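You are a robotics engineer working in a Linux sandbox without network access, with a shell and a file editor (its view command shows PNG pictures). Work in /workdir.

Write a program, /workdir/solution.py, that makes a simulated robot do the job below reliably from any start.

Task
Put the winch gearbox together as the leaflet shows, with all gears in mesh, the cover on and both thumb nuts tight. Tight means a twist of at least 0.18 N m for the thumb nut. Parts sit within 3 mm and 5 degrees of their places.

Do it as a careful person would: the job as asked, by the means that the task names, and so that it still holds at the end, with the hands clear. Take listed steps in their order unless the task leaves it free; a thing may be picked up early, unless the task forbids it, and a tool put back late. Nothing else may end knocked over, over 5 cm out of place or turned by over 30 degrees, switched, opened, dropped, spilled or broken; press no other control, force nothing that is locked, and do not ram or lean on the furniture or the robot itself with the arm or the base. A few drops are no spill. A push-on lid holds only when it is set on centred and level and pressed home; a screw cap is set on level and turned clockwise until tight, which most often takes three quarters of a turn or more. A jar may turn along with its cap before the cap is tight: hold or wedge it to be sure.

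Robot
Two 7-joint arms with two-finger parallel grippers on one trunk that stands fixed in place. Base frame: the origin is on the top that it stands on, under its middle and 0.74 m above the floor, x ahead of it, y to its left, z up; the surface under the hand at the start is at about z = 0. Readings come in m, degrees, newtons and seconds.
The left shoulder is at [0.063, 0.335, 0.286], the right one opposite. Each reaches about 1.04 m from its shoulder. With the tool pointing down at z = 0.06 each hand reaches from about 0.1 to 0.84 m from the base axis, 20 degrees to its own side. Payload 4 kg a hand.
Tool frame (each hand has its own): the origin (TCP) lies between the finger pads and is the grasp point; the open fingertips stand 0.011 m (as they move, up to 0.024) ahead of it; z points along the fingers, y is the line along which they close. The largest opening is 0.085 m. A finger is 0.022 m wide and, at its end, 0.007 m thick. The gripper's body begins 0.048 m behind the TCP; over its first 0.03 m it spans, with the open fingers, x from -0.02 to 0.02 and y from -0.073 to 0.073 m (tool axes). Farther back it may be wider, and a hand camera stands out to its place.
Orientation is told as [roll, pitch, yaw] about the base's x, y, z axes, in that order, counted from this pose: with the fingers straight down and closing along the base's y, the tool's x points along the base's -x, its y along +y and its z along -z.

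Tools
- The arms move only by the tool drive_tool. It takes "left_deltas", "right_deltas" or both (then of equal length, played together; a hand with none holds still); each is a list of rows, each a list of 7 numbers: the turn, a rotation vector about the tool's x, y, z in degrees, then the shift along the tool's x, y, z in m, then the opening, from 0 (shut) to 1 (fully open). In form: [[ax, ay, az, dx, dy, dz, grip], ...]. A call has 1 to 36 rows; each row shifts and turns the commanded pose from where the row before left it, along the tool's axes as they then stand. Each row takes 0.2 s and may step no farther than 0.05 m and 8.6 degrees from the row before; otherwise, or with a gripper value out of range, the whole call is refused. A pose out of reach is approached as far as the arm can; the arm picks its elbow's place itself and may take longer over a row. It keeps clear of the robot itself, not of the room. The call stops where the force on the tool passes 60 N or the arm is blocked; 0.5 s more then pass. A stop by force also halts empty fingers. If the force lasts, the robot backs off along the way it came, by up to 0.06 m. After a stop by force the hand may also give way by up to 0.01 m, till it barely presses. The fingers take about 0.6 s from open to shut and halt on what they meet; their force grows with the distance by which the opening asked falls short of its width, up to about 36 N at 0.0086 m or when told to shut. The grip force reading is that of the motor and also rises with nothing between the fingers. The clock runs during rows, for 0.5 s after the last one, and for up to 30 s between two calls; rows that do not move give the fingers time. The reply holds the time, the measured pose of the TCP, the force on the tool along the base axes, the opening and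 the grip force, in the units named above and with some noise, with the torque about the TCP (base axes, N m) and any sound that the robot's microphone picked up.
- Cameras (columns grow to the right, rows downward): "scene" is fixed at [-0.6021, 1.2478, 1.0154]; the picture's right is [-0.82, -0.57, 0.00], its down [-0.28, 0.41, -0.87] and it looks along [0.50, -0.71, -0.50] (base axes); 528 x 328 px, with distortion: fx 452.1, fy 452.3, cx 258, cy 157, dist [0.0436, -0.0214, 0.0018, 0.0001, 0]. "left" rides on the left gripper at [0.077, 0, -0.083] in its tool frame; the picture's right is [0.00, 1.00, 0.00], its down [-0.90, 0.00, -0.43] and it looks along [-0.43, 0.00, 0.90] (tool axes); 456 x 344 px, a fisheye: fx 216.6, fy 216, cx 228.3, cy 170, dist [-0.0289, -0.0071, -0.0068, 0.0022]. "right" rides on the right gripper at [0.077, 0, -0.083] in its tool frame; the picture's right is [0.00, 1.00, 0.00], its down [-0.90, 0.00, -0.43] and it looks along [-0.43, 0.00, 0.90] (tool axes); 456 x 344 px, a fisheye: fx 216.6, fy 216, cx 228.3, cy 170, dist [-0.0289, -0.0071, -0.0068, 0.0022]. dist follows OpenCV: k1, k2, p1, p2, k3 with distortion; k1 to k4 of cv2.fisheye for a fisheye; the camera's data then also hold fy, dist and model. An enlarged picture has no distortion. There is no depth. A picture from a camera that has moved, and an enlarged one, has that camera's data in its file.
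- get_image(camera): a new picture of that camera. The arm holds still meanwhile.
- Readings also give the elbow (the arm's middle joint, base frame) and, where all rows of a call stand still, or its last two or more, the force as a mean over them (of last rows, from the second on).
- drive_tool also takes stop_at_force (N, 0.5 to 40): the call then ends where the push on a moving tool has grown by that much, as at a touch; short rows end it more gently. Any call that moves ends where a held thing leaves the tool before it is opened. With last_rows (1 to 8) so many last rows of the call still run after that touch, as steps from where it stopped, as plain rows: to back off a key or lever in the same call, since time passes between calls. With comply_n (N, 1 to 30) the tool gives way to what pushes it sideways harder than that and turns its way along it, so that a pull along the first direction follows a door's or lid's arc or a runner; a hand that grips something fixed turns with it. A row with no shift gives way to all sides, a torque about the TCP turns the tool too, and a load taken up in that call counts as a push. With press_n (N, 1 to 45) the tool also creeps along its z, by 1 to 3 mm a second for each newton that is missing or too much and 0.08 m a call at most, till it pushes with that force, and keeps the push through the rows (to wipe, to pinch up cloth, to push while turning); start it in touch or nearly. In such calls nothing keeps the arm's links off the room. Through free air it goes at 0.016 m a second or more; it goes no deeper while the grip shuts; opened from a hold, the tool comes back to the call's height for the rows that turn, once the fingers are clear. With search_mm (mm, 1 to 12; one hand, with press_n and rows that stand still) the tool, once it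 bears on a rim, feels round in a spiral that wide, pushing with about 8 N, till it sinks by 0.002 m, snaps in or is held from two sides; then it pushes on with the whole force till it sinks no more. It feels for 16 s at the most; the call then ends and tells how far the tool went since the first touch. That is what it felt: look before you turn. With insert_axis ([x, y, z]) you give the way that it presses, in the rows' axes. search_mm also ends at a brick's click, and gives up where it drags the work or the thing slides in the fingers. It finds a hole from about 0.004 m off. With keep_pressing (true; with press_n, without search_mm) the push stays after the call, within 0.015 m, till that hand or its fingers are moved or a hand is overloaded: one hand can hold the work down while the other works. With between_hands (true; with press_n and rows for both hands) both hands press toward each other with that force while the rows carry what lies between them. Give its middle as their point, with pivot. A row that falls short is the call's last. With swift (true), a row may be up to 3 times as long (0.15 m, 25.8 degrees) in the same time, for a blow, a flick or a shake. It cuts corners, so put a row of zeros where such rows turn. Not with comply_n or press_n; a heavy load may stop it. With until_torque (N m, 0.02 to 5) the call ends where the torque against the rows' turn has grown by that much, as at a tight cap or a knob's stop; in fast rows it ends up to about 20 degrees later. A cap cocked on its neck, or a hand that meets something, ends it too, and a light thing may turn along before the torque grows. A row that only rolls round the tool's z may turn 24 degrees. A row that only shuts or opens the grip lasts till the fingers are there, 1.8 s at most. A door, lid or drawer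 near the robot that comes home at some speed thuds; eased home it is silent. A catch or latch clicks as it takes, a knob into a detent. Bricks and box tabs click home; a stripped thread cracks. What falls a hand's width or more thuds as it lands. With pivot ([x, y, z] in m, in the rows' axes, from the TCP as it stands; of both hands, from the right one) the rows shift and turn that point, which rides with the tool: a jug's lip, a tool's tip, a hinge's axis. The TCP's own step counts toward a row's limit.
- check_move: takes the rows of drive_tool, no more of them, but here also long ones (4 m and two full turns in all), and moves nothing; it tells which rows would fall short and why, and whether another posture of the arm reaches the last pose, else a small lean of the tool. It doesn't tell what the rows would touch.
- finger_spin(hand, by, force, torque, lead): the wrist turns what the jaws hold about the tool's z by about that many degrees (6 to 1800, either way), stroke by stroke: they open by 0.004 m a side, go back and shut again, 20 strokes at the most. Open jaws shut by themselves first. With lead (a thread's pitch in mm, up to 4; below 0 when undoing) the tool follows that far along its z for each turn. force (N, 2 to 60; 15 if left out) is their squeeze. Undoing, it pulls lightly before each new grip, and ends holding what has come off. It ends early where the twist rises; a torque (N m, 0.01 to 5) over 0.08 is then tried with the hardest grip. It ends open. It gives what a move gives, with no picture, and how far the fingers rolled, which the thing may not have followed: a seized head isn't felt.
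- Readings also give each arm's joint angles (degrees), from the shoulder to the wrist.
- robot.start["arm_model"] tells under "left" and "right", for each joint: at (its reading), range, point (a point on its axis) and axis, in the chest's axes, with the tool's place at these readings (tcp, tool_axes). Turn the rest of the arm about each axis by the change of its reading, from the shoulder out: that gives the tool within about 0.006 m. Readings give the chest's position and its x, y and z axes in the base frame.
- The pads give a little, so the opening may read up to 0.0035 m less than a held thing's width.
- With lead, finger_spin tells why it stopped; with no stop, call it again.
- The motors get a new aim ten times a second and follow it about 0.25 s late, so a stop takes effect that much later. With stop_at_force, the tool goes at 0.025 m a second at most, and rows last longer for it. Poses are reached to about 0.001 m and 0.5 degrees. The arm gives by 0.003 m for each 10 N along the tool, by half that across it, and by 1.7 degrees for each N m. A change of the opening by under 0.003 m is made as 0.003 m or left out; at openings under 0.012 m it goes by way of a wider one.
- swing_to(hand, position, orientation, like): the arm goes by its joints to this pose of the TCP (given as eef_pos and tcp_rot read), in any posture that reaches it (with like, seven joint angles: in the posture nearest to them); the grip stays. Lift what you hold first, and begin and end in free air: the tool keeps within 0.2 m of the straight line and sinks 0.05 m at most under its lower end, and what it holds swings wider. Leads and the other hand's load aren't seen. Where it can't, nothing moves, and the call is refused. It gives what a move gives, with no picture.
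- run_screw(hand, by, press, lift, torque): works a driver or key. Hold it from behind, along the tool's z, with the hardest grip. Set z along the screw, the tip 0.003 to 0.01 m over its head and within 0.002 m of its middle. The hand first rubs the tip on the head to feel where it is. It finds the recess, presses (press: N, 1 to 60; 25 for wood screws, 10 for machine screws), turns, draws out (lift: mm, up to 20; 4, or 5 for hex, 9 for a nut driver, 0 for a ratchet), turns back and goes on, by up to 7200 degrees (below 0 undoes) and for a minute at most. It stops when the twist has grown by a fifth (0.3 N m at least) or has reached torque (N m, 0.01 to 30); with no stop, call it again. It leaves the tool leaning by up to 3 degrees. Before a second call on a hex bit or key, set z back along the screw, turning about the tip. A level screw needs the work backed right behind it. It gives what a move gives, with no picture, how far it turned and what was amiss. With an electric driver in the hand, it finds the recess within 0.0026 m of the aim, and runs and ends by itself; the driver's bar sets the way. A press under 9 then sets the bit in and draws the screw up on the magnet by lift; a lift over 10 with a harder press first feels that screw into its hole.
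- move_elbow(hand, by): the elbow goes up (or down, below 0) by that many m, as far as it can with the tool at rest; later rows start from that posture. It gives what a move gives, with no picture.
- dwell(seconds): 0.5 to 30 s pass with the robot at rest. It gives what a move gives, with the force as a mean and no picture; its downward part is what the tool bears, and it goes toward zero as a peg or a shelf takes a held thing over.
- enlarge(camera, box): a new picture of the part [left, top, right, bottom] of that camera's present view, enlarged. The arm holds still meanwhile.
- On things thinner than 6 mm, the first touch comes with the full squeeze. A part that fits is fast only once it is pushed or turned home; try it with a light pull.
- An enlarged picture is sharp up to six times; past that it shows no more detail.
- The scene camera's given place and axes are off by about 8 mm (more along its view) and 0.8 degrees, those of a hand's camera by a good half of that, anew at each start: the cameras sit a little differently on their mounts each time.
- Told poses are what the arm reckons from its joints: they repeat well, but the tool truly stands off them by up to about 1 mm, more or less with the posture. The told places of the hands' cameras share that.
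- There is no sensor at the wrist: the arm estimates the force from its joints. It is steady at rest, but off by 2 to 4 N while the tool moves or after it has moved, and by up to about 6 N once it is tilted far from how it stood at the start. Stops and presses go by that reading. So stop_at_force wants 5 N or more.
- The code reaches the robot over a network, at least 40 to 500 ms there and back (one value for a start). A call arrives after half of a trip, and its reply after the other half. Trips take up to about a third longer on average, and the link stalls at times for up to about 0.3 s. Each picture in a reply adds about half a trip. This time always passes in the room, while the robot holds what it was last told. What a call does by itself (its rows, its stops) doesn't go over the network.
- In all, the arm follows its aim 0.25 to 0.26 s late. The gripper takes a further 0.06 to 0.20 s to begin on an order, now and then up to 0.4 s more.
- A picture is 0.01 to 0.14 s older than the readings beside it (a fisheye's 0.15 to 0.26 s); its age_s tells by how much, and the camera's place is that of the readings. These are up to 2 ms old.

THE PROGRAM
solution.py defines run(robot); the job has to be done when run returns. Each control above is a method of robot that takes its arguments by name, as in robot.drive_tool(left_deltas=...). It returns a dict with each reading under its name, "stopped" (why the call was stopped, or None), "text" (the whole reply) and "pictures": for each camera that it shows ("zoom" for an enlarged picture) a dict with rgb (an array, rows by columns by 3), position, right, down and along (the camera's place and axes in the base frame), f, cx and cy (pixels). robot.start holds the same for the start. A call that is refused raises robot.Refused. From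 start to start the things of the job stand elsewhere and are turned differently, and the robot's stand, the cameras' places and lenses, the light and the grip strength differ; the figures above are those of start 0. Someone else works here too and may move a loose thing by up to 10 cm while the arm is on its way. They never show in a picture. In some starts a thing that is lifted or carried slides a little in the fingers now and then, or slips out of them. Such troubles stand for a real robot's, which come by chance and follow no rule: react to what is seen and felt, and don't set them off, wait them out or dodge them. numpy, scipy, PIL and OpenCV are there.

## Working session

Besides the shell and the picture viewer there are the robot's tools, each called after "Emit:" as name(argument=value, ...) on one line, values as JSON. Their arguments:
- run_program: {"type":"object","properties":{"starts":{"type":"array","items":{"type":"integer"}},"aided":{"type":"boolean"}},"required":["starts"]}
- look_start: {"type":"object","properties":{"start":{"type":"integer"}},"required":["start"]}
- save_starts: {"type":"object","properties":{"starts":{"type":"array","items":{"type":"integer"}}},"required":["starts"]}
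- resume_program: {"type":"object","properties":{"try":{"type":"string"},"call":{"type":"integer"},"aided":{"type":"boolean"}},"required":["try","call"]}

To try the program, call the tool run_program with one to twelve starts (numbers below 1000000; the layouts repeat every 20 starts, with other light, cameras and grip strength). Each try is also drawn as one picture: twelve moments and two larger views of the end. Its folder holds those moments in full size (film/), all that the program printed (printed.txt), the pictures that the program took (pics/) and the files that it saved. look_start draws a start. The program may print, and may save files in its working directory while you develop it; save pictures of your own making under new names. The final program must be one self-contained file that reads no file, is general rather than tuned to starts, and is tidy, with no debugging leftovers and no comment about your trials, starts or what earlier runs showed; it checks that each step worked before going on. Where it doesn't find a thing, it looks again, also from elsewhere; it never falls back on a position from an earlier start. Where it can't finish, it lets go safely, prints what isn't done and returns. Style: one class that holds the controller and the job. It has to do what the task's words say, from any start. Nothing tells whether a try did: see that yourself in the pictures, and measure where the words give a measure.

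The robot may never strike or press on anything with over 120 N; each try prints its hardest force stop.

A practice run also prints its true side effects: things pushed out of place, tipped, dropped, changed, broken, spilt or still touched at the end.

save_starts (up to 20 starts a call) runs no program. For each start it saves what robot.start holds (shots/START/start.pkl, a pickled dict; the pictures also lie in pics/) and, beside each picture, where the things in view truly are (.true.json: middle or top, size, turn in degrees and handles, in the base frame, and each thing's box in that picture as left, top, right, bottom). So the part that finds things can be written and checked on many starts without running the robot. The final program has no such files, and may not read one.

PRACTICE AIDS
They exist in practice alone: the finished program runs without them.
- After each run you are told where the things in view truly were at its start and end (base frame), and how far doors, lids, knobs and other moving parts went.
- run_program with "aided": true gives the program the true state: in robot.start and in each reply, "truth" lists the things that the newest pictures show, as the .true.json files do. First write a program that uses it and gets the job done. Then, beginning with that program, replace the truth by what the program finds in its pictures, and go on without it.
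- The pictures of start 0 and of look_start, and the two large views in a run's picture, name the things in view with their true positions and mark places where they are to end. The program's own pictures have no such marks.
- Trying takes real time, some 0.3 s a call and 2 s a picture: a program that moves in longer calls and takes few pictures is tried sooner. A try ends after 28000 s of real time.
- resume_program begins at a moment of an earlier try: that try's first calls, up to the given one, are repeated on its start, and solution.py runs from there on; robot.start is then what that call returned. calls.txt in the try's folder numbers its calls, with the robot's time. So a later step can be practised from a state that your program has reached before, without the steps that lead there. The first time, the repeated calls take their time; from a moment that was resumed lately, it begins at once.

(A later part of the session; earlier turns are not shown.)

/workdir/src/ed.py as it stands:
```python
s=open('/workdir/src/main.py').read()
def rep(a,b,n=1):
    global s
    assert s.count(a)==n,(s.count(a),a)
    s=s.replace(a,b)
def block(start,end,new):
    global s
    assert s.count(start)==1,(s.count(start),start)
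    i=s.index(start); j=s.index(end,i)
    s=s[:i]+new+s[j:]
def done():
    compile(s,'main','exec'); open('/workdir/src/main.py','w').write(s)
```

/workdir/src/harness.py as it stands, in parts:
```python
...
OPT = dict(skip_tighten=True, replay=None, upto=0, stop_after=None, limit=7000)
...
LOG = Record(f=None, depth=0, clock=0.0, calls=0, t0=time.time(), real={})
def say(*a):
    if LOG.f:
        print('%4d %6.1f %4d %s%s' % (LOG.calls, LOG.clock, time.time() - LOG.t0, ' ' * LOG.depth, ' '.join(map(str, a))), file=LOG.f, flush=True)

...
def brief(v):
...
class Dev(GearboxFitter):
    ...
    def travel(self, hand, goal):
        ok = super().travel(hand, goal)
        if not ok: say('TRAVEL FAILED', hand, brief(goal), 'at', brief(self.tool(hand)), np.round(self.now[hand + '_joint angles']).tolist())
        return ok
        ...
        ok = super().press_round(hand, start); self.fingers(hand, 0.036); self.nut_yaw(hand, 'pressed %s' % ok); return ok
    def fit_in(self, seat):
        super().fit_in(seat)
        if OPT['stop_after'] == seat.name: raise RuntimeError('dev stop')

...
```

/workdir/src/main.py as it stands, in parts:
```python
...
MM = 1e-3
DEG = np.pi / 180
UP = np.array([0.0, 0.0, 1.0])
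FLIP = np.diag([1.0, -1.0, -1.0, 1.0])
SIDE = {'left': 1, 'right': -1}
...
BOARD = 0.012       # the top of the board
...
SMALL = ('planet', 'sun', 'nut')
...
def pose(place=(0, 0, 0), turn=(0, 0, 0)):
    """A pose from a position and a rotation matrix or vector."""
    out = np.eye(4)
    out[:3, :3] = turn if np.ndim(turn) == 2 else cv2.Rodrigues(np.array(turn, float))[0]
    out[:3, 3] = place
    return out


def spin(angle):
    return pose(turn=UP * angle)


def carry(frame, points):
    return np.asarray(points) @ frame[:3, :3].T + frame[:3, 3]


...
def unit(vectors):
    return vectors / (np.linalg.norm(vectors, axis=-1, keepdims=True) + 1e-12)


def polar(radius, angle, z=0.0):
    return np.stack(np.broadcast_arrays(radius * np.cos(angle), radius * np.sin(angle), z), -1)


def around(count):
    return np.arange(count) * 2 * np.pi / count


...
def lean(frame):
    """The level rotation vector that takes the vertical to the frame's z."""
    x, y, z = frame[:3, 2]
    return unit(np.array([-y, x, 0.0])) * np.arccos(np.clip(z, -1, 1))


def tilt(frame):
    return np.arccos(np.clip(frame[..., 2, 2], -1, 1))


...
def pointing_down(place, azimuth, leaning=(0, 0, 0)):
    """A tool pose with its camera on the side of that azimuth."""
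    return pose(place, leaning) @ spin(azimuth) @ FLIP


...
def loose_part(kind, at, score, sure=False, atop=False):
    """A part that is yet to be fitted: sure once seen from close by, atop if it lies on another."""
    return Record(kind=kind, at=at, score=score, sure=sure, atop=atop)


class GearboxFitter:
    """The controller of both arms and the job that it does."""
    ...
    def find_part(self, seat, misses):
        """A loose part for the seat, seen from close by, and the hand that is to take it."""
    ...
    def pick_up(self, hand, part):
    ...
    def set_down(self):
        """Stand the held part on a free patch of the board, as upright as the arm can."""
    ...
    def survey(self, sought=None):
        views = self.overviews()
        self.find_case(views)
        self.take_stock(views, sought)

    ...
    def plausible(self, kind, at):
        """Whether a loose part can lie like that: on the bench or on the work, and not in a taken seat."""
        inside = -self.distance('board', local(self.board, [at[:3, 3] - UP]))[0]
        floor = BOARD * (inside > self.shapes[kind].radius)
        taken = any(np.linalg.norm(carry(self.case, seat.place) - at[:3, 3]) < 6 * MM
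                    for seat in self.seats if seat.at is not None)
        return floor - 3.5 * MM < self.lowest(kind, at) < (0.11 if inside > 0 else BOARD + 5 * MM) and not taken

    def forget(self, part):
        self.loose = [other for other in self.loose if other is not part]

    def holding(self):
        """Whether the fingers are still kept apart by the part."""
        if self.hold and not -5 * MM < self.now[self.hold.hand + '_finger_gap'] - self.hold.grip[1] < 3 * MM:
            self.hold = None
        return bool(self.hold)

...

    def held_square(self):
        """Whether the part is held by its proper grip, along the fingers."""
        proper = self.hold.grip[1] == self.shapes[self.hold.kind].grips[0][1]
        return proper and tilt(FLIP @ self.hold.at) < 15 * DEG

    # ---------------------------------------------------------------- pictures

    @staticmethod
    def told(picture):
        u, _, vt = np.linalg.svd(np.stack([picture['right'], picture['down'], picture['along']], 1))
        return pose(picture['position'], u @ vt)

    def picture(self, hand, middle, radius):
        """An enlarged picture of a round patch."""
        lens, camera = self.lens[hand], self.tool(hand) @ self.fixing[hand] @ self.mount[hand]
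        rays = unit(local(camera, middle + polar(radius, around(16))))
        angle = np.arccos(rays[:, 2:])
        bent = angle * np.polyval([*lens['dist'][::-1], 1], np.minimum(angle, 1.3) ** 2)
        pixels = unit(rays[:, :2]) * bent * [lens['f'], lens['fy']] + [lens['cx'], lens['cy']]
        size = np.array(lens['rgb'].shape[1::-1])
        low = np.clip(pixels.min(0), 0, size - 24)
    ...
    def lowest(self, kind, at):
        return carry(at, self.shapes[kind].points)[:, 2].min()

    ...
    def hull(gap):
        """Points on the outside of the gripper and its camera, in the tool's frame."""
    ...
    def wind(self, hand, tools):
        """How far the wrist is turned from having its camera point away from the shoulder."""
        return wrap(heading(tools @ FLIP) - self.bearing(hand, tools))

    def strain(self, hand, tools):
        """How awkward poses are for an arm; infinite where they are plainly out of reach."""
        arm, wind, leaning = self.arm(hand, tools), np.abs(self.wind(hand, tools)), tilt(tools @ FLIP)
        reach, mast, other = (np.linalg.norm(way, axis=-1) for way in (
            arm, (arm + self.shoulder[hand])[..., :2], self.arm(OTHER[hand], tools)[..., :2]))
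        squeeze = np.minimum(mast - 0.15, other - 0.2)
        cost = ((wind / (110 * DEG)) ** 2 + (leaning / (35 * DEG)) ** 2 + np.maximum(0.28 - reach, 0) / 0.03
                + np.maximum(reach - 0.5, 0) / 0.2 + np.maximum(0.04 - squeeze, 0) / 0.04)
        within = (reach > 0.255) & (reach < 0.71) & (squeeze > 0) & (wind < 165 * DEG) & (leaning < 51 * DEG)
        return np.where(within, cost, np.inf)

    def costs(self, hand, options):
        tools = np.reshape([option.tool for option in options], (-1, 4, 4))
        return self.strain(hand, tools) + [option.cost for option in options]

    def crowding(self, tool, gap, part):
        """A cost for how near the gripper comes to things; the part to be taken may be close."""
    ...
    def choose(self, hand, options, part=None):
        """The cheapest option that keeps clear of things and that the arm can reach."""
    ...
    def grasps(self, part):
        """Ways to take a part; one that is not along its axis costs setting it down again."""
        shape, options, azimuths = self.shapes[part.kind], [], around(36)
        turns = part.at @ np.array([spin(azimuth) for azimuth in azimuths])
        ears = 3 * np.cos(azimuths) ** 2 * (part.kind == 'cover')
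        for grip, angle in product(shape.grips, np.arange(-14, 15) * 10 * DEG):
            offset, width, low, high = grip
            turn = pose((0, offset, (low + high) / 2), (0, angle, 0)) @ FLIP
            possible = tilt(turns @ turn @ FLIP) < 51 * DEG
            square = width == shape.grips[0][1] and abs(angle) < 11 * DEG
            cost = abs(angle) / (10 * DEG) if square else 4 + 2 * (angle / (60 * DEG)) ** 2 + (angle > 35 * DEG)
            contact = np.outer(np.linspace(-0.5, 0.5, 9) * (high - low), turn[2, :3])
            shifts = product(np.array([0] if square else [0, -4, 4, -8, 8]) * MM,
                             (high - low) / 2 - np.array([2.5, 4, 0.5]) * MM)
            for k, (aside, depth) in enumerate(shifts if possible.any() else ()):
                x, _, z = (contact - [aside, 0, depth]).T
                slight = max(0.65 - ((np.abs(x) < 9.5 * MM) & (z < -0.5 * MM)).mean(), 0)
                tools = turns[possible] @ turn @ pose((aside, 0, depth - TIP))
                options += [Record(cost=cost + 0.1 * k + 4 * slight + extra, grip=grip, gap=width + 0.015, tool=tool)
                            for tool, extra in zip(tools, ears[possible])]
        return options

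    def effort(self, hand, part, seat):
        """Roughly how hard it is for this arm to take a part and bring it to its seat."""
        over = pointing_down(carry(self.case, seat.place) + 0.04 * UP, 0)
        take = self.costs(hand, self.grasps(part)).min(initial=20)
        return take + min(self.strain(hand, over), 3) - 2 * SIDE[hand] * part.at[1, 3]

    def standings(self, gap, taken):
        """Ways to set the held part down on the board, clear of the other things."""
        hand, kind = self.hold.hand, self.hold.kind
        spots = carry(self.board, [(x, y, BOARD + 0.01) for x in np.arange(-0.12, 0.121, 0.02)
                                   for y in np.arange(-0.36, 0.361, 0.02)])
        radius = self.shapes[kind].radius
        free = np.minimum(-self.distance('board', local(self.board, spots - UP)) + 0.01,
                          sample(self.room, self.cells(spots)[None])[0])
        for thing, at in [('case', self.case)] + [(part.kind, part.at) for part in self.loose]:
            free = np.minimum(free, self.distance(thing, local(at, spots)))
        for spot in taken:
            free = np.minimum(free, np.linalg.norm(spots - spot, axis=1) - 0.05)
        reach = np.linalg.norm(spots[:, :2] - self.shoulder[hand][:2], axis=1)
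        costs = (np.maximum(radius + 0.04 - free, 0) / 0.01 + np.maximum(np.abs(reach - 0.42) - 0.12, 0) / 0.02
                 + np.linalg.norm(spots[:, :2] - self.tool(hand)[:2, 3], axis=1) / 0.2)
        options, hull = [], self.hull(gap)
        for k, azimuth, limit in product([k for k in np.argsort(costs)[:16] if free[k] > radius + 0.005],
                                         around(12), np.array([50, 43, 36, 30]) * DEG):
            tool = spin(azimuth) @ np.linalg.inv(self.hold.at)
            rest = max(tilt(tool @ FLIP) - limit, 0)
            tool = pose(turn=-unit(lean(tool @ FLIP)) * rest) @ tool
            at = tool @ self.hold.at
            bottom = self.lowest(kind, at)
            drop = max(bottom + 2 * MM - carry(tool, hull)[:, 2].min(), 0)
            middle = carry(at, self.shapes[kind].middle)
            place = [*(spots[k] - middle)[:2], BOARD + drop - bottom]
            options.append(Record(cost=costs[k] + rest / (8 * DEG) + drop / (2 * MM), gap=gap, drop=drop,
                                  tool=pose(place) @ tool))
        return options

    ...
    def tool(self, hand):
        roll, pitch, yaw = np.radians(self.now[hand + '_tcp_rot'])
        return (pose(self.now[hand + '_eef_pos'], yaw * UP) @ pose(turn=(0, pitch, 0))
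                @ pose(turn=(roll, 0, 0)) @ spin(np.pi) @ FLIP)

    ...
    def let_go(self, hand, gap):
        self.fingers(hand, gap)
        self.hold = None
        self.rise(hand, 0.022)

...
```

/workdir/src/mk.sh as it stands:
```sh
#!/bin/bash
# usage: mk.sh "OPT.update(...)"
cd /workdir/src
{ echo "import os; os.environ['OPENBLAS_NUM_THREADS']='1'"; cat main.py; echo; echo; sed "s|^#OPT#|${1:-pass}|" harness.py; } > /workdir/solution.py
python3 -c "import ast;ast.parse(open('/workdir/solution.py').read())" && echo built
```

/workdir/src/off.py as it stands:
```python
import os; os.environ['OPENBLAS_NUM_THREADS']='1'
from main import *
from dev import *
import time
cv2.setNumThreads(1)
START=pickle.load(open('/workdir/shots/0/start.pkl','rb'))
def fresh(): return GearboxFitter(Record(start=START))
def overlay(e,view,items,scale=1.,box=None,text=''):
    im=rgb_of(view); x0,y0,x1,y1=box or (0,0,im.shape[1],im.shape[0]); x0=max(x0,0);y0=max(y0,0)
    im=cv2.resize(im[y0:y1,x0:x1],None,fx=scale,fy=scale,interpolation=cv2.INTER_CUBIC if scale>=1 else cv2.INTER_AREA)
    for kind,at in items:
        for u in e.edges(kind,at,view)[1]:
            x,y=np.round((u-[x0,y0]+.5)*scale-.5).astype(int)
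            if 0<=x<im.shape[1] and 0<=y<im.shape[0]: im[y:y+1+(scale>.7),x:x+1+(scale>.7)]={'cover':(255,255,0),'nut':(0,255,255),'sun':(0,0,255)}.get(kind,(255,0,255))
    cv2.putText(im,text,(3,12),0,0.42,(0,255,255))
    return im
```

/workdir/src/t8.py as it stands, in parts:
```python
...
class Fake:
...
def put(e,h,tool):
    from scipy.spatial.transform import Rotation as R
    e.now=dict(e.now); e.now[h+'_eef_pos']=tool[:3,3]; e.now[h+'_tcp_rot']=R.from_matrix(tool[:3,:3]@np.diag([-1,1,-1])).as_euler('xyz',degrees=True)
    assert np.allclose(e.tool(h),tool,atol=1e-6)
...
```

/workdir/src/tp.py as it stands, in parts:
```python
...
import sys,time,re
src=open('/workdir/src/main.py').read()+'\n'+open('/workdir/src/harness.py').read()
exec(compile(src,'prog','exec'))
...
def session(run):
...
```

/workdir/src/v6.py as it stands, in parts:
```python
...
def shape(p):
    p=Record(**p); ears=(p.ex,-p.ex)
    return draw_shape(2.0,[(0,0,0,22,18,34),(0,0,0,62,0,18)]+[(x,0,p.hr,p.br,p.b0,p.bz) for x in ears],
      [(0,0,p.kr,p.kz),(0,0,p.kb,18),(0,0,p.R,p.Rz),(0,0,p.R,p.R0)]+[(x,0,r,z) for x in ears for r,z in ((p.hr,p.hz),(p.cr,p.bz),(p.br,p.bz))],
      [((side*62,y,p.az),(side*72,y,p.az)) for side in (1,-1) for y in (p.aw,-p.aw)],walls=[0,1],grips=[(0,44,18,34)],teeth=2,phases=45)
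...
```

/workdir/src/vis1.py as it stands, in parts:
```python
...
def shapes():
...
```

```bash
cd /workdir/src; cat > e5.py <<'EOF'
from ed import *
rep('''        taken = any(np.linalg.norm(carry(self.case, seat.place) - at[:3, 3]) < 6 * MM
                    for seat in self.seats if seat.at is not None)
''','''        middle = self.shapes[kind].middle
        taken = any(np.linalg.norm(carry(self.case, seat.place + middle) - carry(at, middle)) < 0.015
                    for seat in self.seats if seat.at is not None and seat.kind in SMALL)
''')
done()
EOF
python3 e5.py; timeout 300 python3 w7.py 021_start65; cd ../runs; grep -l "tilt 180" */log.txt; awk '/> fit_in thumb nut 2/{f=1} f' 021_start78/log.txt | grep -v "best examine [ps]" | head -32 | cut -c1-220; cat ../src/t8.py | head -50
```

```text
021_start65 p0.79, p0.76, p0.73, x, x, x, p0.83, x, x, x, p0.81, x, x, x, p0.63 t116/116, x, x, x, x, x, p0.65 t116/116
019_start58/log.txt
020_start58/log.txt
021_start65/log.txt
021_start78/log.txt
 422  794.5 4289 > fit_in thumb nut 2
 422  794.5 4289  > examine left nut[0.0940 -0.1612 -0.0000 h-0.0 t7.0] s0.76
 426  801.2 4304   best examine nut [0.0925 -0.1628 -0.0052 h-0.5 t3.0] s0.62 TRUE d[-1.1, -0.7, -5.7] dyaw -136.5 tilt 180
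 426  801.2 4316   best examine nut [0.0925 -0.1628 -0.0052 h-0.5 t3.0] s0.62 TRUE d[-1.1, -0.7, -5.7] dyaw -136.5 tilt 180
 426  801.2 4318   best examine nut [0.0933 -0.1625 0.0146 az-0.0 t1.6] s0.67 TRUE d[-0.7, -0.7, -0.9] dyaw -170.2 tilt 180
 426  801.2 4318  < examine True
 426  801.2 4318  > pick_up left nut[0.0933 -0.1625 0.0146 az-0.0 t1.6] s0.67
 426  801.2 4318   > choose left <1830> nut[0.0933 -0.1625 0.0146 az-0.0 t1.6] s0.67
 427  801.2 4343   < choose opt c17.6 [0.0993 -0.1573 0.0265 az-140.4 t41.4]
 429  821.3 4357   best pick_up nut [0.0946 -0.1627 0.0144 az0.1 t1.6] s0.63 TRUE d[0.5, -1.0, -1.1] dyaw -170.1 tilt 180
 430  825.0 4366   - drive_ l 14 {'stop_at_force': 8} [0.1004, -0.1575, 0.0258] F [0.5, -1.3, -1.4] gap 0.0424 0.1  
 431  826.2 4370   - drive_ l 1  [0.1005, -0.1576, 0.0259] F [0.5, -1.5, -1.1] gap 0.0269 36.1  
 433  829.8 4385   best in_hand nut [0.0957 -0.1643 0.1366 az0.8 t1.4] s0.65 TRUE d[0.8, -1.2, -2.9] dyaw 143.5 tilt 179
 433  829.8 4385   hold [-2.9 -1.6 15.6] lean [   4.1 -137.1] h 42.3
 433  829.8 4385  < pick_up True
 433  829.8 4385  > set_down
 433  829.8 4385   > choose left <768>
 434  829.8 4389   < choose opt c14.1 [0.1994 -0.0440 0.0413 az-12.3 t30.0]
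 435  833.6 4398   - drive_ l 27  [0.1421, -0.1111, 0.1497] F [0.9, -2.3, -1.8] gap 0.0 20.9 heard: thud | stopped in row 9 (left hand): the held thing left the tool; the commanded pose is now the measured one 
 435  833.6 4398   TRAVEL FAILED left [0.1994 -0.0440 0.0763 az-12.3 t30.0] at [0.1421 -0.1111 0.1497 az-87.2 t33.4] [52.0, 33.0, -8.0, 104.0, -37.0, 54.0, 54.0]
 435  833.6 4398   > survey
 456  855.0 4474    > find_case (. .)
 456  855.0 4479    < find_case True
 456  855.0 4486    case [0.2921 -0.2004 0.0120 h-0.5 t0.0] board [0.2618 -0.1995 0.0000 h-0.3 t0.0]
 456  855.0 4486    loose nut[0.0931 -0.0693 -0.0000 h-0.0 t3.9] s0.89 TRUE d[-0.5, 1.5, -0.5] dyaw 157.0 tilt 0
 456  855.0 4486    loose nut[0.2560 0.1823 0.0009 h0.2 t26.5] s0.52 TRUE d[159.4, 255.4, -0.4] dyaw 157.2 tilt 0
 456  855.0 4486    loose nut[0.2805 0.1824 0.0009 h-0.4 t27.4] s0.46 TRUE d[-8.8, 307.5, -75.4] dyaw 20.6 tilt 0
 456  855.0 4486    loose sun[0.2849 0.1569 0.0013 h10.0 t49.9] s0.35 TRUE d[-7.0, 367.2, -44.1] dyaw -13.0 tilt 0
 456  855.0 4486    loose sun[0.2538 0.1566 0.0013 h27.7 t51.8] s0.35 TRUE d[-38.1, 367.2, -44.4] dyaw 4.7 tilt 0
 456  855.0 4486    loose nut[0.0313 0.2433 0.0008 h-1.2 t27.6] s0.29 TRUE d[-65.1, 311.8, -0.5] dyaw 155.8 tilt 0
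 456  855.0 4486    loose nut[0.1348 0.2391 0.0009 h0.7 t34.5] s0.27 TRUE d[43.8, 313.1, -0.9] dyaw 157.7 tilt 0
 456  855.0 4486    loose nut[0.1467 0.2852 0.0009 h-0.7 t26.8] s0.26 TRUE d[55.6, 354.4, -0.4] dyaw 156.3 tilt 0
from off import *
class Fake:
    start=START
    def check_move(s,**k):
        for r in list(k.values())[0]: assert len(r)==7
        return {}
def put(e,h,tool):
    from scipy.spatial.transform import Rotation as R
    e.now=dict(e.now); e.now[h+'_eef_pos']=tool[:3,3]; e.now[h+'_tcp_rot']=R.from_matrix(tool[:3,:3]@np.diag([-1,1,-1])).as_euler('xyz',degrees=True)
    assert np.allclose(e.tool(h),tool,atol=1e-6)
for n in map(int,sys.argv[1:]):
    e=GearboxFitter(Fake()); T=LAY[n]; c=[t for t in T if t['name']=='winch gear case'][0]['centre']
    e.case=pose((*c[:2],BOARD)); e.board=pose((c[0]-.03,c[1],0))
    for t in T:
        k=KIND.get(t['name'])
        if k in SMALL+('ring','cover'):
            p=np.array(t['centre']); q=local(e.board,p); out=np.array([np.sign(q[0]),0,0]) if abs(q[0])-.135>abs(q[1])-.37 else np.array([0,np.sign(q[1]),0])
            at=pose(p,np.cross(UP,out)*t['tilt']*DEG)@spin(t['yaw']*DEG)@pose(-e.shapes[k].middle)
            e.loose.append(loose_part(k,at,1,True))
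    for seat in e.seats:
        part=e.next_part(seat.kind); t0=time.time(); ef={h:e.effort(h,part,seat) for h in SIDE}; h=min(ef,key=ef.get); t1=time.time()
        put(e,h,pointing_down((.3,SIDE[h]*.2,.23),0))
        g=e.choose(h,e.grasps(part),part); t2=time.time(); e.forget(part)
        if not g: print(n,seat.name,'NO GRASP',ef); continue
        e.hold=Record(hand=h,kind=part.kind,grip=g.grip,at=np.linalg.inv(g.tool)@part.at); put(e,h,pose(.13*UP)@g.tool)
        s='%d %-6s (%.2f %.2f) t%d %s eff %.1f/%.1f cost %.1f+%.1f+%.1f lean %d tau %d wind %d w%d'%(n,seat.kind,*part.at[:2,3],tilt(part.at)/DEG,h[0],ef['left'],ef['right'],g.cost,e.strain(h,g.tool),e.crowding(g.tool,g.gap,part),tilt(g.tool@FLIP)/DEG,tilt(FLIP@e.hold.at)/DEG,e.wind(h,g.tool)/DEG,g.grip[1]/MM)
        if e.held_square():
            p=e.choose(h,[Record(cost=0,gap=g.grip[1]+.007,tool=e.setting(seat,a),azimuth=a) for a in around(36)])
            s+=' | put '+('NONE' if not p else '%.1f+%.1f az %d'%(e.strain(h,p.tool),e.crowding(p.tool,p.gap,None),p.azimuth/DEG))
        else:
            p=e.choose(h,e.standings(g.grip[1]+.012,[]))
            s+=' | down '+('NONE' if not p else '%.1f+%.1f+%.1f (%.2f %.2f) lean %d rest %d drop %.1f'%(p.cost,e.strain(h,p.tool),e.crowding(p.tool,p.gap,None),*p.tool[:2,3],tilt(p.tool@FLIP)/DEG,tilt(p.tool@e.hold.at)/DEG,p.drop/MM))
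        if len(sys.argv)<4 or g.cost>0.5 or 'NONE' in s or e.crowding(g.tool,g.gap,part)>2: print(s,'%.1f %.1f %.1fs'%(t1-t0,t2-t1,time.time()-t2))
        seat.at=pose(seat.place,UP*(np.pi/2)); solids=e.shapes[seat.kind].solids.copy(); solids[:,:2]=carry(seat.at,solids[:,:3]*[1,1,0])[:,:2]; solids[:,4:]+=seat.place[2]; e.shapes['case'].solids=np.vstack([e.shapes['case'].solids,solids])
```

```bash
cd /workdir/src; cat > e6.py <<'EOF'
from ed import *
rep("(wind < 165 * DEG) & (leaning < 51 * DEG)", "(wind < 165 * DEG) & (leaning < 59 * DEG)")
rep("for grip, angle in product(shape.grips, np.arange(-14, 15) * 10 * DEG):", "for grip, angle in product(shape.grips, np.arange(-15, 15) * 10 * DEG):")
rep('''            cost = abs(angle) / (10 * DEG) if square else 4 + 2 * (angle / (60 * DEG)) ** 2 + (angle > 35 * DEG)
''', '''            # The camera keeps the tool from leaning far to its side when the part is set down.
            rest = max(angle - 33 * DEG, -angle - 55 * DEG, 0)
            cost = abs(angle) / (10 * DEG) if square else 4 + (angle / (60 * DEG)) ** 2 + self.unrest(rest)
''')
rep("around(12), np.array([50, 43, 36, 30]) * DEG):", "around(12), np.array([58, 51, 44, 37, 33, 29]) * DEG):")
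rep("options.append(Record(cost=costs[k] + rest / (8 * DEG) + drop / (2 * MM), gap=gap, drop=drop,",
    "options.append(Record(cost=costs[k] + self.unrest(rest) + drop / (2 * MM), gap=gap, drop=drop,")
rep('''    def effort(self, hand, part, seat):''', '''    @staticmethod
    def unrest(angle):
        """A cost for letting go of a part at that tilt; from beyond its rim it falls on its head."""
        return angle / (8 * DEG) + max(angle - 92 * DEG, 0) / (3 * DEG)

    def effort(self, hand, part, seat):''')
done()
EOF
python3 e6.py; cat > t10.py <<'EOF'
from t8 import *
import itertools
for n,kind,tl,spot in [(18,'nut',180,(0.0933,-0.1625,0))]+[(n,k,tl,None) for n in (1,5) for k,tl in (('nut',180),('nut',90),('nut',52),('planet',180),('planet',126),('planet',90),('sun',180),('sun',120),('sun',90))]:
    e=GearboxFitter(Fake()); T=LAY[n]; c=[t for t in T if t['name']=='winch gear case'][0]['centre']
    e.case=pose((*c[:2],BOARD)); e.board=pose((c[0]-.03,c[1],0))
    spot=spot or (c[0]-0.03,c[1]+(0.2 if n==1 else -0.2),BOARD)
    at=pose(turn=polar(tl*DEG,n*1.0)); at=pose(np.array(spot)-UP*e.lowest(kind,at))@at
    part=loose_part(kind,at,1,True); e.loose=[part]; seat=[s for s in e.seats if s.kind==kind][0]
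    ef={h:e.effort(h,part,seat) for h in SIDE}; h=min(ef,key=ef.get); put(e,h,pointing_down((.3,SIDE[h]*.2,.23),0)); t0=time.time()
    g=e.choose(h,e.grasps(part),part); e.forget(part)
    if not g: print(n,kind,tl,'NO GRASP',ef); continue
    e.hold=Record(hand=h,kind=part.kind,grip=g.grip,at=np.linalg.inv(g.tool)@part.at); put(e,h,pose(.13*UP)@g.tool)
    s='%d %-6s t%d %s eff %.1f/%.1f cost %.1f+%.1f+%.1f lean %d tau %s wind %d w%d hold %s'%(n,kind,tl,h[0],ef['left'],ef['right'],g.cost,e.strain(h,g.tool),e.crowding(g.tool,g.gap,part),tilt(g.tool@FLIP)/DEG,np.round(lean(FLIP@e.hold.at)[:2]/DEG),e.wind(h,g.tool)/DEG,g.grip[1]/MM,np.round(carry(e.hold.at,UP*(g.grip[2]+g.grip[3])/2)/MM))
    p=e.choose(h,e.standings(g.grip[1]+.012,[]))
    s+=' | down '+('NONE' if not p else '%.1f+%.1f+%.1f (%.2f %.2f) lean %d wind %d rest %d drop %.1f'%(p.cost,e.strain(h,p.tool),e.crowding(p.tool,p.gap,None),*p.tool[:2,3],tilt(p.tool@FLIP)/DEG,e.wind(h,p.tool)/DEG,tilt(p.tool@e.hold.at)/DEG,p.drop/MM))
    print(s,'%.1fs'%(time.time()-t0))
EOF
python3 t10.py
```

```text
18 nut    t180 r eff 20.8/19.8 cost 21.4+2.3+0.0 lean 40 tau [  0. 140.] wind 41 w27 hold [ 8. -0. 21.] | down 14.0+2.8+1.7 (0.19 0.00) lean 51 wind 92 rest 88 drop 3.7 1.2s
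1 nut    t180 l eff 20.0/20.4 cost 21.4+1.4+1.5 lean 40 tau [ -0. 140.] wind 30 w27 hold [ 8. -0. 21.] | down 13.0+3.0+1.7 (0.32 0.12) lean 51 wind -104 rest 88 drop 3.7 1.8s
1 nut    t90 l eff 6.4/6.8 cost 5.7+0.8+0.2 lean 30 tau [ 0. 60.] wind 9 w27 hold [-0.  0. 21.] | down 3.4+1.3+0.7 (0.33 0.09) lean 33 wind -74 rest 26 drop 0.0 0.8s
1 nut    t52 l eff 2.8/3.1 cost 4.4+0.1+0.1 lean 12 tau [-0. 40.] wind 11 w27 hold [ 0. -0. 20.] | down 1.5+1.0+1.4 (0.34 0.08) lean 29 wind 63 rest 10 drop 0.0 1.1s
1 planet t180 l eff 20.3/20.3 cost 20.1+1.4+0.0 lean 40 tau [ -0. 140.] wind 36 w40 hold [ 0.  0. 18.] | down 10.3+3.8+0.0 (0.34 0.12) lean 58 wind -114 rest 81 drop 0.0 1.2s
1 planet t126 l eff 11.3/11.4 cost 9.3+2.1+0.3 lean 46 tau [ 0. 80.] wind 3 w40 hold [ 4. -0. 19.] | down 5.4+1.8+0.0 (0.34 0.10) lean 37 wind -90 rest 42 drop 0.0 0.7s
1 planet t90 l eff 6.6/6.7 cost 5.6+0.8+0.0 lean 30 tau [ 0. 60.] wind 9 w40 hold [-0.  0. 18.] | down 3.4+1.4+0.3 (0.33 0.09) lean 33 wind -74 rest 26 drop 0.0 0.6s
1 sun    t180 l eff 20.2/20.3 cost 20.1+1.4+0.0 lean 40 tau [ -0. 140.] wind 36 w33 hold [ 0.  0. 18.] | down 10.3+3.8+0.3 (0.34 0.12) lean 58 wind -114 rest 81 drop 0.0 1.2s
1 sun    t120 l eff 10.0/10.2 cost 9.3+1.6+0.0 lean 40 tau [ 0. 80.] wind 3 w33 hold [ 4.  0. 19.] | down 6.6+1.0+0.1 (0.34 0.06) lean 29 wind 53 rest 50 drop 0.0 0.8s
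1 sun    t90 l eff 6.5/6.7 cost 5.7+0.8+0.1 lean 30 tau [ 0. 60.] wind 9 w33 hold [-0.  0. 19.] | down 4.0+1.0+0.1 (0.34 0.08) lean 29 wind 63 rest 30 drop 0.0 0.7s
5 nut    t180 r eff 20.7/19.7 cost 21.4+1.3+1.5 lean 40 tau [  0. 140.] wind 2 w27 hold [ 8.  0. 21.] | down 13.3+3.0+1.7 (0.39 -0.25) lean 51 wind 100 rest 88 drop 3.7 1.8s
5 nut    t90 l eff 9.9/11.1 cost 9.2+2.3+0.0 lean 10 tau [-0. 80.] wind -90 w27 hold [ 4. -0. 20.] | down 7.9+0.8+1.1 (0.21 -0.16) lean 29 wind -37 rest 50 drop 0.0 0.8s
5 nut    t52 l eff 6.4/7.4 cost 4.7+1.3+0.0 lean 3 tau [-0. 50.] wind -92 w27 hold [ 0. -0. 20.] | down 4.1+0.8+1.0 (0.21 -0.16) lean 29 wind -36 rest 20 drop 0.0 0.7s
5 planet t180 r eff 20.7/19.6 cost 20.1+1.3+0.0 lean 40 tau [  0. 140.] wind 2 w40 hold [ 0. -0. 17.] | down 10.5+3.8+0.0 (0.37 -0.27) lean 58 wind 110 rest 81 drop 0.0 1.3s
5 planet t126 l eff 14.6/15.0 cost 14.6+1.8+0.8 lean 26 tau [ -0. 110.] wind -100 w40 hold [ 4. -0. 19.] | down 9.3+2.7+0.0 (0.39 0.13) lean 51 wind -86 rest 58 drop 0.0 0.8s
5 planet t90 l eff 9.9/11.0 cost 9.0+1.8+0.0 lean 16 tau [-0. 80.] wind -89 w40 hold [-0. -0. 19.] | down 5.6+2.2+0.3 (0.23 -0.19) lean 51 wind -30 rest 28 drop 0.0 0.6s
5 sun    t180 r eff 20.7/19.7 cost 20.1+1.3+0.0 lean 40 tau [  0. 140.] wind 2 w33 hold [ 0. -0. 17.] | down 10.5+3.7+0.3 (0.37 -0.25) lean 58 wind 107 rest 81 drop 0.0 1.3s
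5 sun    t120 l eff 14.1/14.9 cost 14.3+1.8+0.3 lean 15 tau [  0. 110.] wind -97 w33 hold [ 0.  0. 19.] | down 8.3+2.9+0.2 (0.21 -0.15) lean 58 wind -33 rest 51 drop 0.0 0.9s
5 sun    t90 l eff 9.9/11.0 cost 8.9+2.3+0.0 lean 10 tau [-0. 80.] wind -90 w33 hold [ 0.  0. 17.] | down 7.2+1.3+0.2 (0.21 -0.16) lean 37 wind -40 rest 42 drop 0.0 0.8s
```

```bash
cd /workdir/src; cat > e7.py <<'EOF'
from ed import *
rep("np.arange(-15, 15) * 10 * DEG):", "np.arange(-14, 16) * 10 * DEG):")
block("            # The camera keeps the tool from leaning far", "            contact = ", '''            cost = abs(angle) / (10 * DEG) if square else 4 + 2 * (angle / (60 * DEG)) ** 2 + (angle > 35 * DEG)
            cost += 4 * (angle < -125 * DEG)    # the camera would keep the tool from leaning back far enough
''')
block("    @staticmethod\n    def unrest(", "    def effort(", "")
rep('''            options.append(Record(cost=costs[k] + self.unrest(rest) + drop / (2 * MM), gap=gap, drop=drop,
                                  tool=pose(place) @ tool))
''', '''            cost = costs[k] + rest / (8 * DEG) + max(rest - 90 * DEG, 0) / (3 * DEG) + drop / (2 * MM)
            options.append(Record(cost=cost, gap=gap, drop=drop, tool=pose(place) @ tool))
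''')
done()
EOF
python3 e7.py; python3 t10.py | cut -c1-200
python3 - <<'EOF'
s=open('/workdir/src/harness.py').read()
a='''    def fit_in(self, seat):
        super().fit_in(seat)
'''
b='''    def topple(self, seat):
        """test only: tip a part over, so that the recovery gets exercised"""
        rng = np.random.default_rng(int(abs(self.case[0, 3] * 1e7)) + self.seats.index(seat))
        hand, part = self.find_part(seat, dict.fromkeys(SIDE, 0))
        if tilt(part.at) > 60 * DEG: return
        plain = self.grasps
        self.grasps = lambda part: [o for o in plain(part) if 25 * DEG < tilt(FLIP @ np.linalg.inv(o.tool) @ part.at) < 55 * DEG]
        ok = self.pick_up(hand, part); del self.grasps
        if not ok: return
        over_case = rng.random() < 0.25
        options = []
        for _ in range(400):
            spot = carry(self.case, [*rng.uniform(-0.05, 0.05, 2), 0]) if over_case else carry(self.board, [rng.uniform(-0.1, 0.1), rng.uniform(-0.3, 0.3), 0])
            if not over_case and np.linalg.norm((spot - self.case[:3, 3])[:2]) < 0.12: continue
            tool = spin(rng.uniform(0, 6.28)) @ np.linalg.inv(self.hold.at)
            way = lean(tool @ FLIP); far = rng.uniform(35, 58) * DEG
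            tool = pose(turn=-unit(way) * (np.linalg.norm(way) + far)) @ tool
            tool[:3, 3] = [*spot[:2], 0]
            tool[2, 3] = max(0.125 if over_case else 0.1, 0.095 - carry(tool, self.hull(0.06))[:, 2].min())
            options.append(Record(cost=(58 * DEG - far) / (4 * DEG) + 3 * rng.random(), gap=0.06, tool=tool))
        plan = self.choose(hand, options)
        if not plan or not self.travel(hand, plan.tool):
            if self.holding(): self.set_down()
            else: self.survey()
            return
        say('TOPPLE', seat.kind, 'over case' if over_case else '', brief(self.tool(hand) @ self.hold.at))
        self.let_go(hand, 0.06); self.survey()
    def fit_in(self, seat):
        if seat.name in OPT.get('topple', ()): self.topple(seat)
        super().fit_in(seat)
'''
assert s.count(a)==1
open('/workdir/src/harness.py','w').write(s.replace(a,b))
EOF
./mk.sh "OPT.update(skip_tighten=False, limit=16000, topple=('planet gear 3','sun gear','thumb nut 2'))"
```

```text
18 nut    t180 l eff 17.5/17.9 cost 15.7+2.7+0.0 lean 50 tau [   0. -130.] wind -90 w27 hold [-8.  0. 21.] | down 12.5+1.9+1.7 (0.20 -0.03) lean 44 wind 60 rest 85 drop 2.1 0.9s
1 nut    t180 r eff 17.3/17.0 cost 15.7+2.2+1.6 lean 50 tau [   0. -130.] wind 44 w27 hold [-8.  0. 22.] | down 11.9+2.1+1.7 (0.31 0.09) lean 44 wind -66 rest 85 drop 2.1 1.5s
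1 nut    t90 l eff 6.9/7.5 cost 6.1+0.8+0.2 lean 30 tau [ 0. 60.] wind 9 w27 hold [-0.  0. 21.] | down 3.4+1.3+0.7 (0.33 0.09) lean 33 wind -74 rest 26 drop 0.0 0.8s
1 nut    t52 l eff 2.8/3.1 cost 1.0+1.8+2.1 lean 42 tau [-0. 10.] wind 9 w27 hold [ 0. -0. 20.] | down 0.0+0.1+0.6 (0.33 0.08) lean 10 wind 15 rest 0 drop 0.0 1.1s
1 planet t180 r eff 17.5/16.9 cost 14.4+2.2+0.0 lean 50 tau [   0. -130.] wind 45 w40 hold [-0.  0. 18.] | down 10.9+2.1+0.0 (0.31 0.09) lean 44 wind -66 rest 85 drop 0.0 0.5s
1 planet t126 l eff 10.0/10.1 cost 8.5+1.3+0.0 lean 36 tau [-0. 90.] wind 7 w40 hold [ 0. -0. 18.] | down 5.0+2.8+0.1 (0.35 0.10) lean 51 wind -90 rest 38 drop 0.0 0.5s
1 planet t90 l eff 7.1/7.4 cost 6.0+0.8+0.0 lean 30 tau [ 0. 60.] wind 9 w40 hold [-0.  0. 18.] | down 3.4+1.4+0.3 (0.33 0.09) lean 33 wind -74 rest 26 drop 0.0 0.7s
1 sun    t180 r eff 17.5/16.9 cost 14.4+2.2+0.0 lean 50 tau [   0. -130.] wind 45 w33 hold [-0.  0. 18.] | down 10.9+2.1+0.2 (0.31 0.09) lean 44 wind -66 rest 85 drop 0.0 0.7s
1 sun    t120 l eff 9.4/9.6 cost 8.5+0.8+0.1 lean 30 tau [ 0. 90.] wind 8 w33 hold [ 0.  0. 18.] | down 5.9+2.2+0.3 (0.35 0.10) lean 44 wind -85 rest 45 drop 0.0 0.7s
1 sun    t90 l eff 7.0/7.4 cost 6.1+0.8+0.1 lean 30 tau [ 0. 60.] wind 9 w33 hold [-0.  0. 19.] | down 4.0+1.0+0.1 (0.34 0.08) lean 29 wind 63 rest 30 drop 0.0 0.7s
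5 nut    t180 l eff 17.1/17.4 cost 15.7+2.0+1.6 lean 50 tau [  -0. -130.] wind 0 w27 hold [-8. -0. 21.] | down 13.5+1.7+1.7 (0.31 0.11) lean 44 wind 31 rest 85 drop 2.1 1.3s
5 nut    t90 l eff 9.4/9.6 cost 8.5+1.4+0.0 lean 3 tau [ 0. 90.] wind -95 w27 hold [ 0. -0. 20.] | down 8.6+1.0+0.4 (0.21 -0.16) lean 33 wind -38 rest 56 drop 0.0 0.7s
5 nut    t52 r eff 7.0/6.8 cost 7.0+0.1+0.0 lean 8 tau [  0. -60.] wind -3 w27 hold [-0.  0. 20.] | down 3.6+0.9+1.2 (0.36 -0.25) lean 33 wind 2 rest 26 drop 0.0 1.1s
5 planet t180 l eff 17.2/17.3 cost 14.4+2.1+0.0 lean 50 tau [  -0. -130.] wind -16 w40 hold [-0. -0. 17.] | down 12.6+1.7+0.0 (0.33 0.14) lean 44 wind 34 rest 85 drop 0.0 0.5s
5 planet t126 r eff 12.5/12.1 cost 14.4+0.0+0.0 lean 4 tau [  -0. -130.] wind -7 w40 hold [ 0. -0. 18.] | down 11.0+1.7+0.0 (0.37 -0.26) lean 44 wind -32 rest 85 drop 0.0 0.7s
5 planet t90 r eff 9.4/9.4 cost 9.5+0.3+0.0 lean 13 tau [  0. -90.] wind -18 w40 hold [-0. -0. 18.] | down 6.0+1.6+0.0 (0.37 -0.26) lean 44 wind -26 rest 45 drop 0.0 0.4s
5 sun    t180 l eff 17.2/17.3 cost 14.4+2.1+0.0 lean 50 tau [  -0. -130.] wind -16 w33 hold [-0. -0. 17.] | down 12.5+1.7+0.2 (0.33 0.12) lean 44 wind 37 rest 85 drop 0.0 0.6s
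5 sun    t120 l eff 12.0/12.0 cost 10.8+1.8+0.3 lean 15 tau [  0. 110.] wind -97 w33 hold [ 0.  0. 19.] | down 8.3+2.9+0.2 (0.21 -0.15) lean 58 wind -33 rest 51 drop 0.0 0.5s
5 sun    t90 l eff 9.4/9.5 cost 8.5+1.4+0.0 lean 3 tau [ 0. 90.] wind -96 w33 hold [-0. -0. 18.] | down 7.6+1.7+0.3 (0.21 -0.15) lean 44 wind -44 rest 45 drop 0.0 0.5s
built
```

```bash
cd /workdir/src; cat > e8.py <<'EOF'
from ed import *
rep("np.arange(-14, 16) * 10 * DEG):", "np.arange(-14, 15) * 10 * DEG):")
rep('''            cost += 4 * (angle < -125 * DEG)    # the camera would keep the tool from leaning back far enough
''', '')
done()
EOF
python3 e8.py; python3 t10.py | cut -c1-200 | grep t180; python3 t8.py 2 7 13 18 | cut -c1-220; ./mk.sh "OPT.update(skip_tighten=False, limit=16000, topple=('planet gear 3','sun gear','thumb nut 2'))"
cat > w8.py <<'EOF'
# dry check of the topple option builder
from tp import *
e,C,view=session('021_start73'); e.case=pose((0.34,-0.15,BOARD)); e.board=pose((0.31,-0.15,0)); LOG.f=sys.stdout
e.robot.check_move=lambda **k:{}
part=loose_part('nut',pose((0.3,0.05,BOARD)),1,True); e.loose=[part]
e.find_part=lambda *a:('left',part)
def pick(hand,part):
    g=e.choose(hand,e.grasps(part),part); e.forget(part); e.hold=Record(hand=hand,kind=part.kind,grip=g.grip,at=np.linalg.inv(g.tool)@part.at); return True
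e.pick_up=pick
def travel(h,t): print('travel',brief(t),'part',brief(t@e.hold.at),tilt(t@e.hold.at)/DEG); return True
e.travel=travel; e.let_go=lambda *a:None; e.survey=lambda *a:None
for s in e.seats[3:]: e.topple(s)
EOF
python3 w8.py | grep travel
```

```text
18 nut    t180 r eff 16.8/15.3 cost 16.3+2.3+0.0 lean 40 tau [  0. 140.] wind 41 w27 hold [ 8. -0. 21.] | down 14.0+2.8+1.7 (0.19 0.00) lean 51 wind 92 rest 88 drop 3.7 0.9s
1 nut    t180 l eff 15.6/16.3 cost 16.3+1.4+1.5 lean 40 tau [ -0. 140.] wind 30 w27 hold [ 8. -0. 21.] | down 13.0+3.0+1.7 (0.32 0.12) lean 51 wind -104 rest 88 drop 3.7 1.7s
1 planet t180 l eff 15.8/16.2 cost 14.9+1.4+0.0 lean 40 tau [ -0. 140.] wind 36 w40 hold [ 0.  0. 18.] | down 10.3+3.8+0.0 (0.34 0.12) lean 58 wind -114 rest 81 drop 0.0 0.8s
1 sun    t180 l eff 15.8/16.2 cost 14.9+1.4+0.0 lean 40 tau [ -0. 140.] wind 36 w33 hold [ 0.  0. 18.] | down 10.3+3.8+0.3 (0.34 0.12) lean 58 wind -114 rest 81 drop 0.0 0.9s
5 nut    t180 r eff 17.1/15.2 cost 16.3+1.3+1.5 lean 40 tau [  0. 140.] wind 2 w27 hold [ 8.  0. 21.] | down 13.3+3.0+1.7 (0.39 -0.25) lean 51 wind 100 rest 88 drop 3.7 1.9s
5 planet t180 r eff 17.2/15.1 cost 14.9+1.3+0.0 lean 40 tau [  0. 140.] wind 2 w40 hold [ 0. -0. 17.] | down 10.5+3.8+0.0 (0.37 -0.27) lean 58 wind 110 rest 81 drop 0.0 1.0s
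5 sun    t180 r eff 17.2/15.1 cost 14.9+1.3+0.0 lean 40 tau [  0. 140.] wind 2 w33 hold [ 0. -0. 17.] | down 10.5+3.7+0.3 (0.37 -0.25) lean 58 wind 107 rest 81 drop 0.0 0.9s
2 ring   (0.36 0.15) t0 l eff -0.1/0.7 cost 0.1+0.0+1.2 lean 0 tau 0 wind -3 w11 | put NONE 0.2 1.1 0.1s
2 planet (0.24 0.30) t0 r eff 4.2/3.2 cost 1.0+1.3+0.0 lean 10 tau 9 wind 57 w22 | put 0.6+0.6 az 119 0.2 0.2 0.1s
2 planet (0.17 0.14) t27 r eff 4.8/3.8 cost 1.0+2.4+0.0 lean 37 tau 10 wind 56 w22 | put 0.1+0.9 az 40 0.2 0.2 0.1s
2 sun    (0.17 -0.06) t27 r eff 5.2/4.9 cost 5.0+0.5+0.0 lean 2 tau 29 wind -70 w18 | down 0.9+1.3+0.0 (0.24 0.11) lean 29 rest 0 drop 0.0 0.3 0.2 0.5s
2 nut    (0.18 -0.39) t0 r eff 7.3/4.7 cost 4.8+0.7+0.8 lean 30 tau 30 wind -1 w27 | down 1.0+0.7+0.9 (0.38 -0.37) lean 29 rest 0 drop 0.0 0.1 0.3 1.5s
7 ring   (0.36 0.10) t0 l eff 0.2/0.4 cost 0.1+0.0+1.2 lean 0 tau 0 wind 1 w11 | put NONE 0.1 0.3 0.0s
7 planet (0.21 0.21) t0 r eff 1.8/1.8 cost 1.0+0.2+0.0 lean 10 tau 9 wind 24 w22 | put 1.4+1.4 az 270 0.1 0.1 0.1s
7 nut    (0.15 -0.35) t0 r eff 7.2/5.5 cost 4.5+1.5+0.2 lean 29 tau 29 wind 4 w27 | down 1.3+0.7+1.7 (0.36 -0.42) lean 29 rest 0 drop 0.4 0.1 0.1 2.0s
7 nut    (0.20 -0.19) t0 r eff 2.3/1.2 cost 1.0+0.5+0.4 lean 10 tau 9 wind 3 w27 | put 0.1+0.0 az 29 0.1 0.1 0.0s
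13 ring   (0.37 0.04) t0 r eff 0.6/0.2 cost 0.1+0.0+1.2 lean 0 tau 0 wind 0 w11 | put NONE 0.2 0.4 0.1s
13 planet (0.16 0.13) t18 r eff 5.3/2.7 cost 1.0+1.4+0.0 lean 9 tau 9 wind -86 w22 | put 0.1+0.6 az 50 0.2 0.1 0.1s
13 sun    (0.16 -0.21) t0 l eff 3.1/4.6 cost 1.0+1.0+0.4 lean 10 tau 9 wind -25 w18 | put 0.2+1.9 az 270 0.2 0.1 0.1s
13 nut    (0.18 -0.15) t0 r eff 1.1/0.9 cost 1.0+0.1+0.4 lean 10 tau 9 wind -1 w27 | put 0.1+0.0 az 40 0.1 0.1 0.0s
13 nut    (0.16 -0.41) t0 r eff 8.7/4.5 cost 4.8+1.0+0.5 lean 29 tau 29 wind 14 w27 | down 1.0+0.7+0.9 (0.34 -0.47) lean 29 rest 0 drop 0.0 0.1 0.2 1.9s
18 ring   (0.31 0.00) t0 r eff 0.8/0.1 cost 0.1+0.0+1.2 lean 0 tau 0 wind -2 w11 | put NONE 0.2 0.5 0.0s
18 planet (0.22 0.18) t26 r eff 5.0/3.8 cost 1.0+2.4+0.0 lean 20 tau 9 wind 59 w22 | put 0.8+0.9 az 100 0.1 0.1 0.0s
18 planet (0.11 0.06) t17 r eff 5.9/5.9 cost 4.5+0.6+0.0 lean 13 tau 29 wind -71 w40 | down 2.5+0.7+1.7 (0.19 0.01) lean 29 rest 0 drop 3.8 0.1 0.1 0.8s
18 sun    (0.14 -0.27) t0 r eff 6.6/5.2 cost 5.0+1.3+0.0 lean 29 tau 29 wind 7 w18 | down 1.1+0.7+0.0 (0.19 -0.03) lean 29 rest 0 drop 0.0 0.1 0.2 0.3s
18 cover  (0.28 -0.43) t0 r eff 10.3/0.3 cost 1.1+0.1+0.0 lean 10 tau 10 wind 14 w44 | put 0.1+0.0 az 10 0.1 0.0 0.0s
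18 nut    (0.09 -0.16) t179 r eff 16.8/15.3 cost 15.8+2.3+0.0 lean 40 tau 140 wind 42 w27 | down 14.5+3.1+1.7 (0.22 0.01) lean 51 rest 88 drop 4.6 0.0 0.6 0.6s
18 nut    (0.09 -0.43) t0 r eff 10.7/4.9 cost 4.5+1.2+0.1 lean 30 tau 30 wind -4 w27 | down 1.5+0.7+1.7 (0.31 -0.53) lean 29 rest 0 drop 0.4 0.1 0.0 1.3s
built
travel [0.3239 0.0244 0.1173 az-98.7 t54.6] part [0.3193 -0.0057 0.1113 h-88.7 t84.6] 84.58380947877252
travel [0.2869 -0.3488 0.1167 az-61.0 t57.2] part [0.3018 -0.3756 0.1121 h-51.0 t87.2] 87.23264882222654
travel [0.2636 -0.2669 0.1172 az-85.0 t55.0] part [0.2662 -0.2972 0.1115 h-75.0 t85.0] 85.00045412411289
travel [0.4074 -0.0149 0.1174 az-104.2 t54.2] part [0.3999 -0.0443 0.1112 h-94.2 t84.2] 84.17351246610845
travel [0.3856 -0.2665 0.1166 az-102.6 t57.6] part [0.3789 -0.2965 0.1123 h-92.6 t87.6] 87.6410315472159
```

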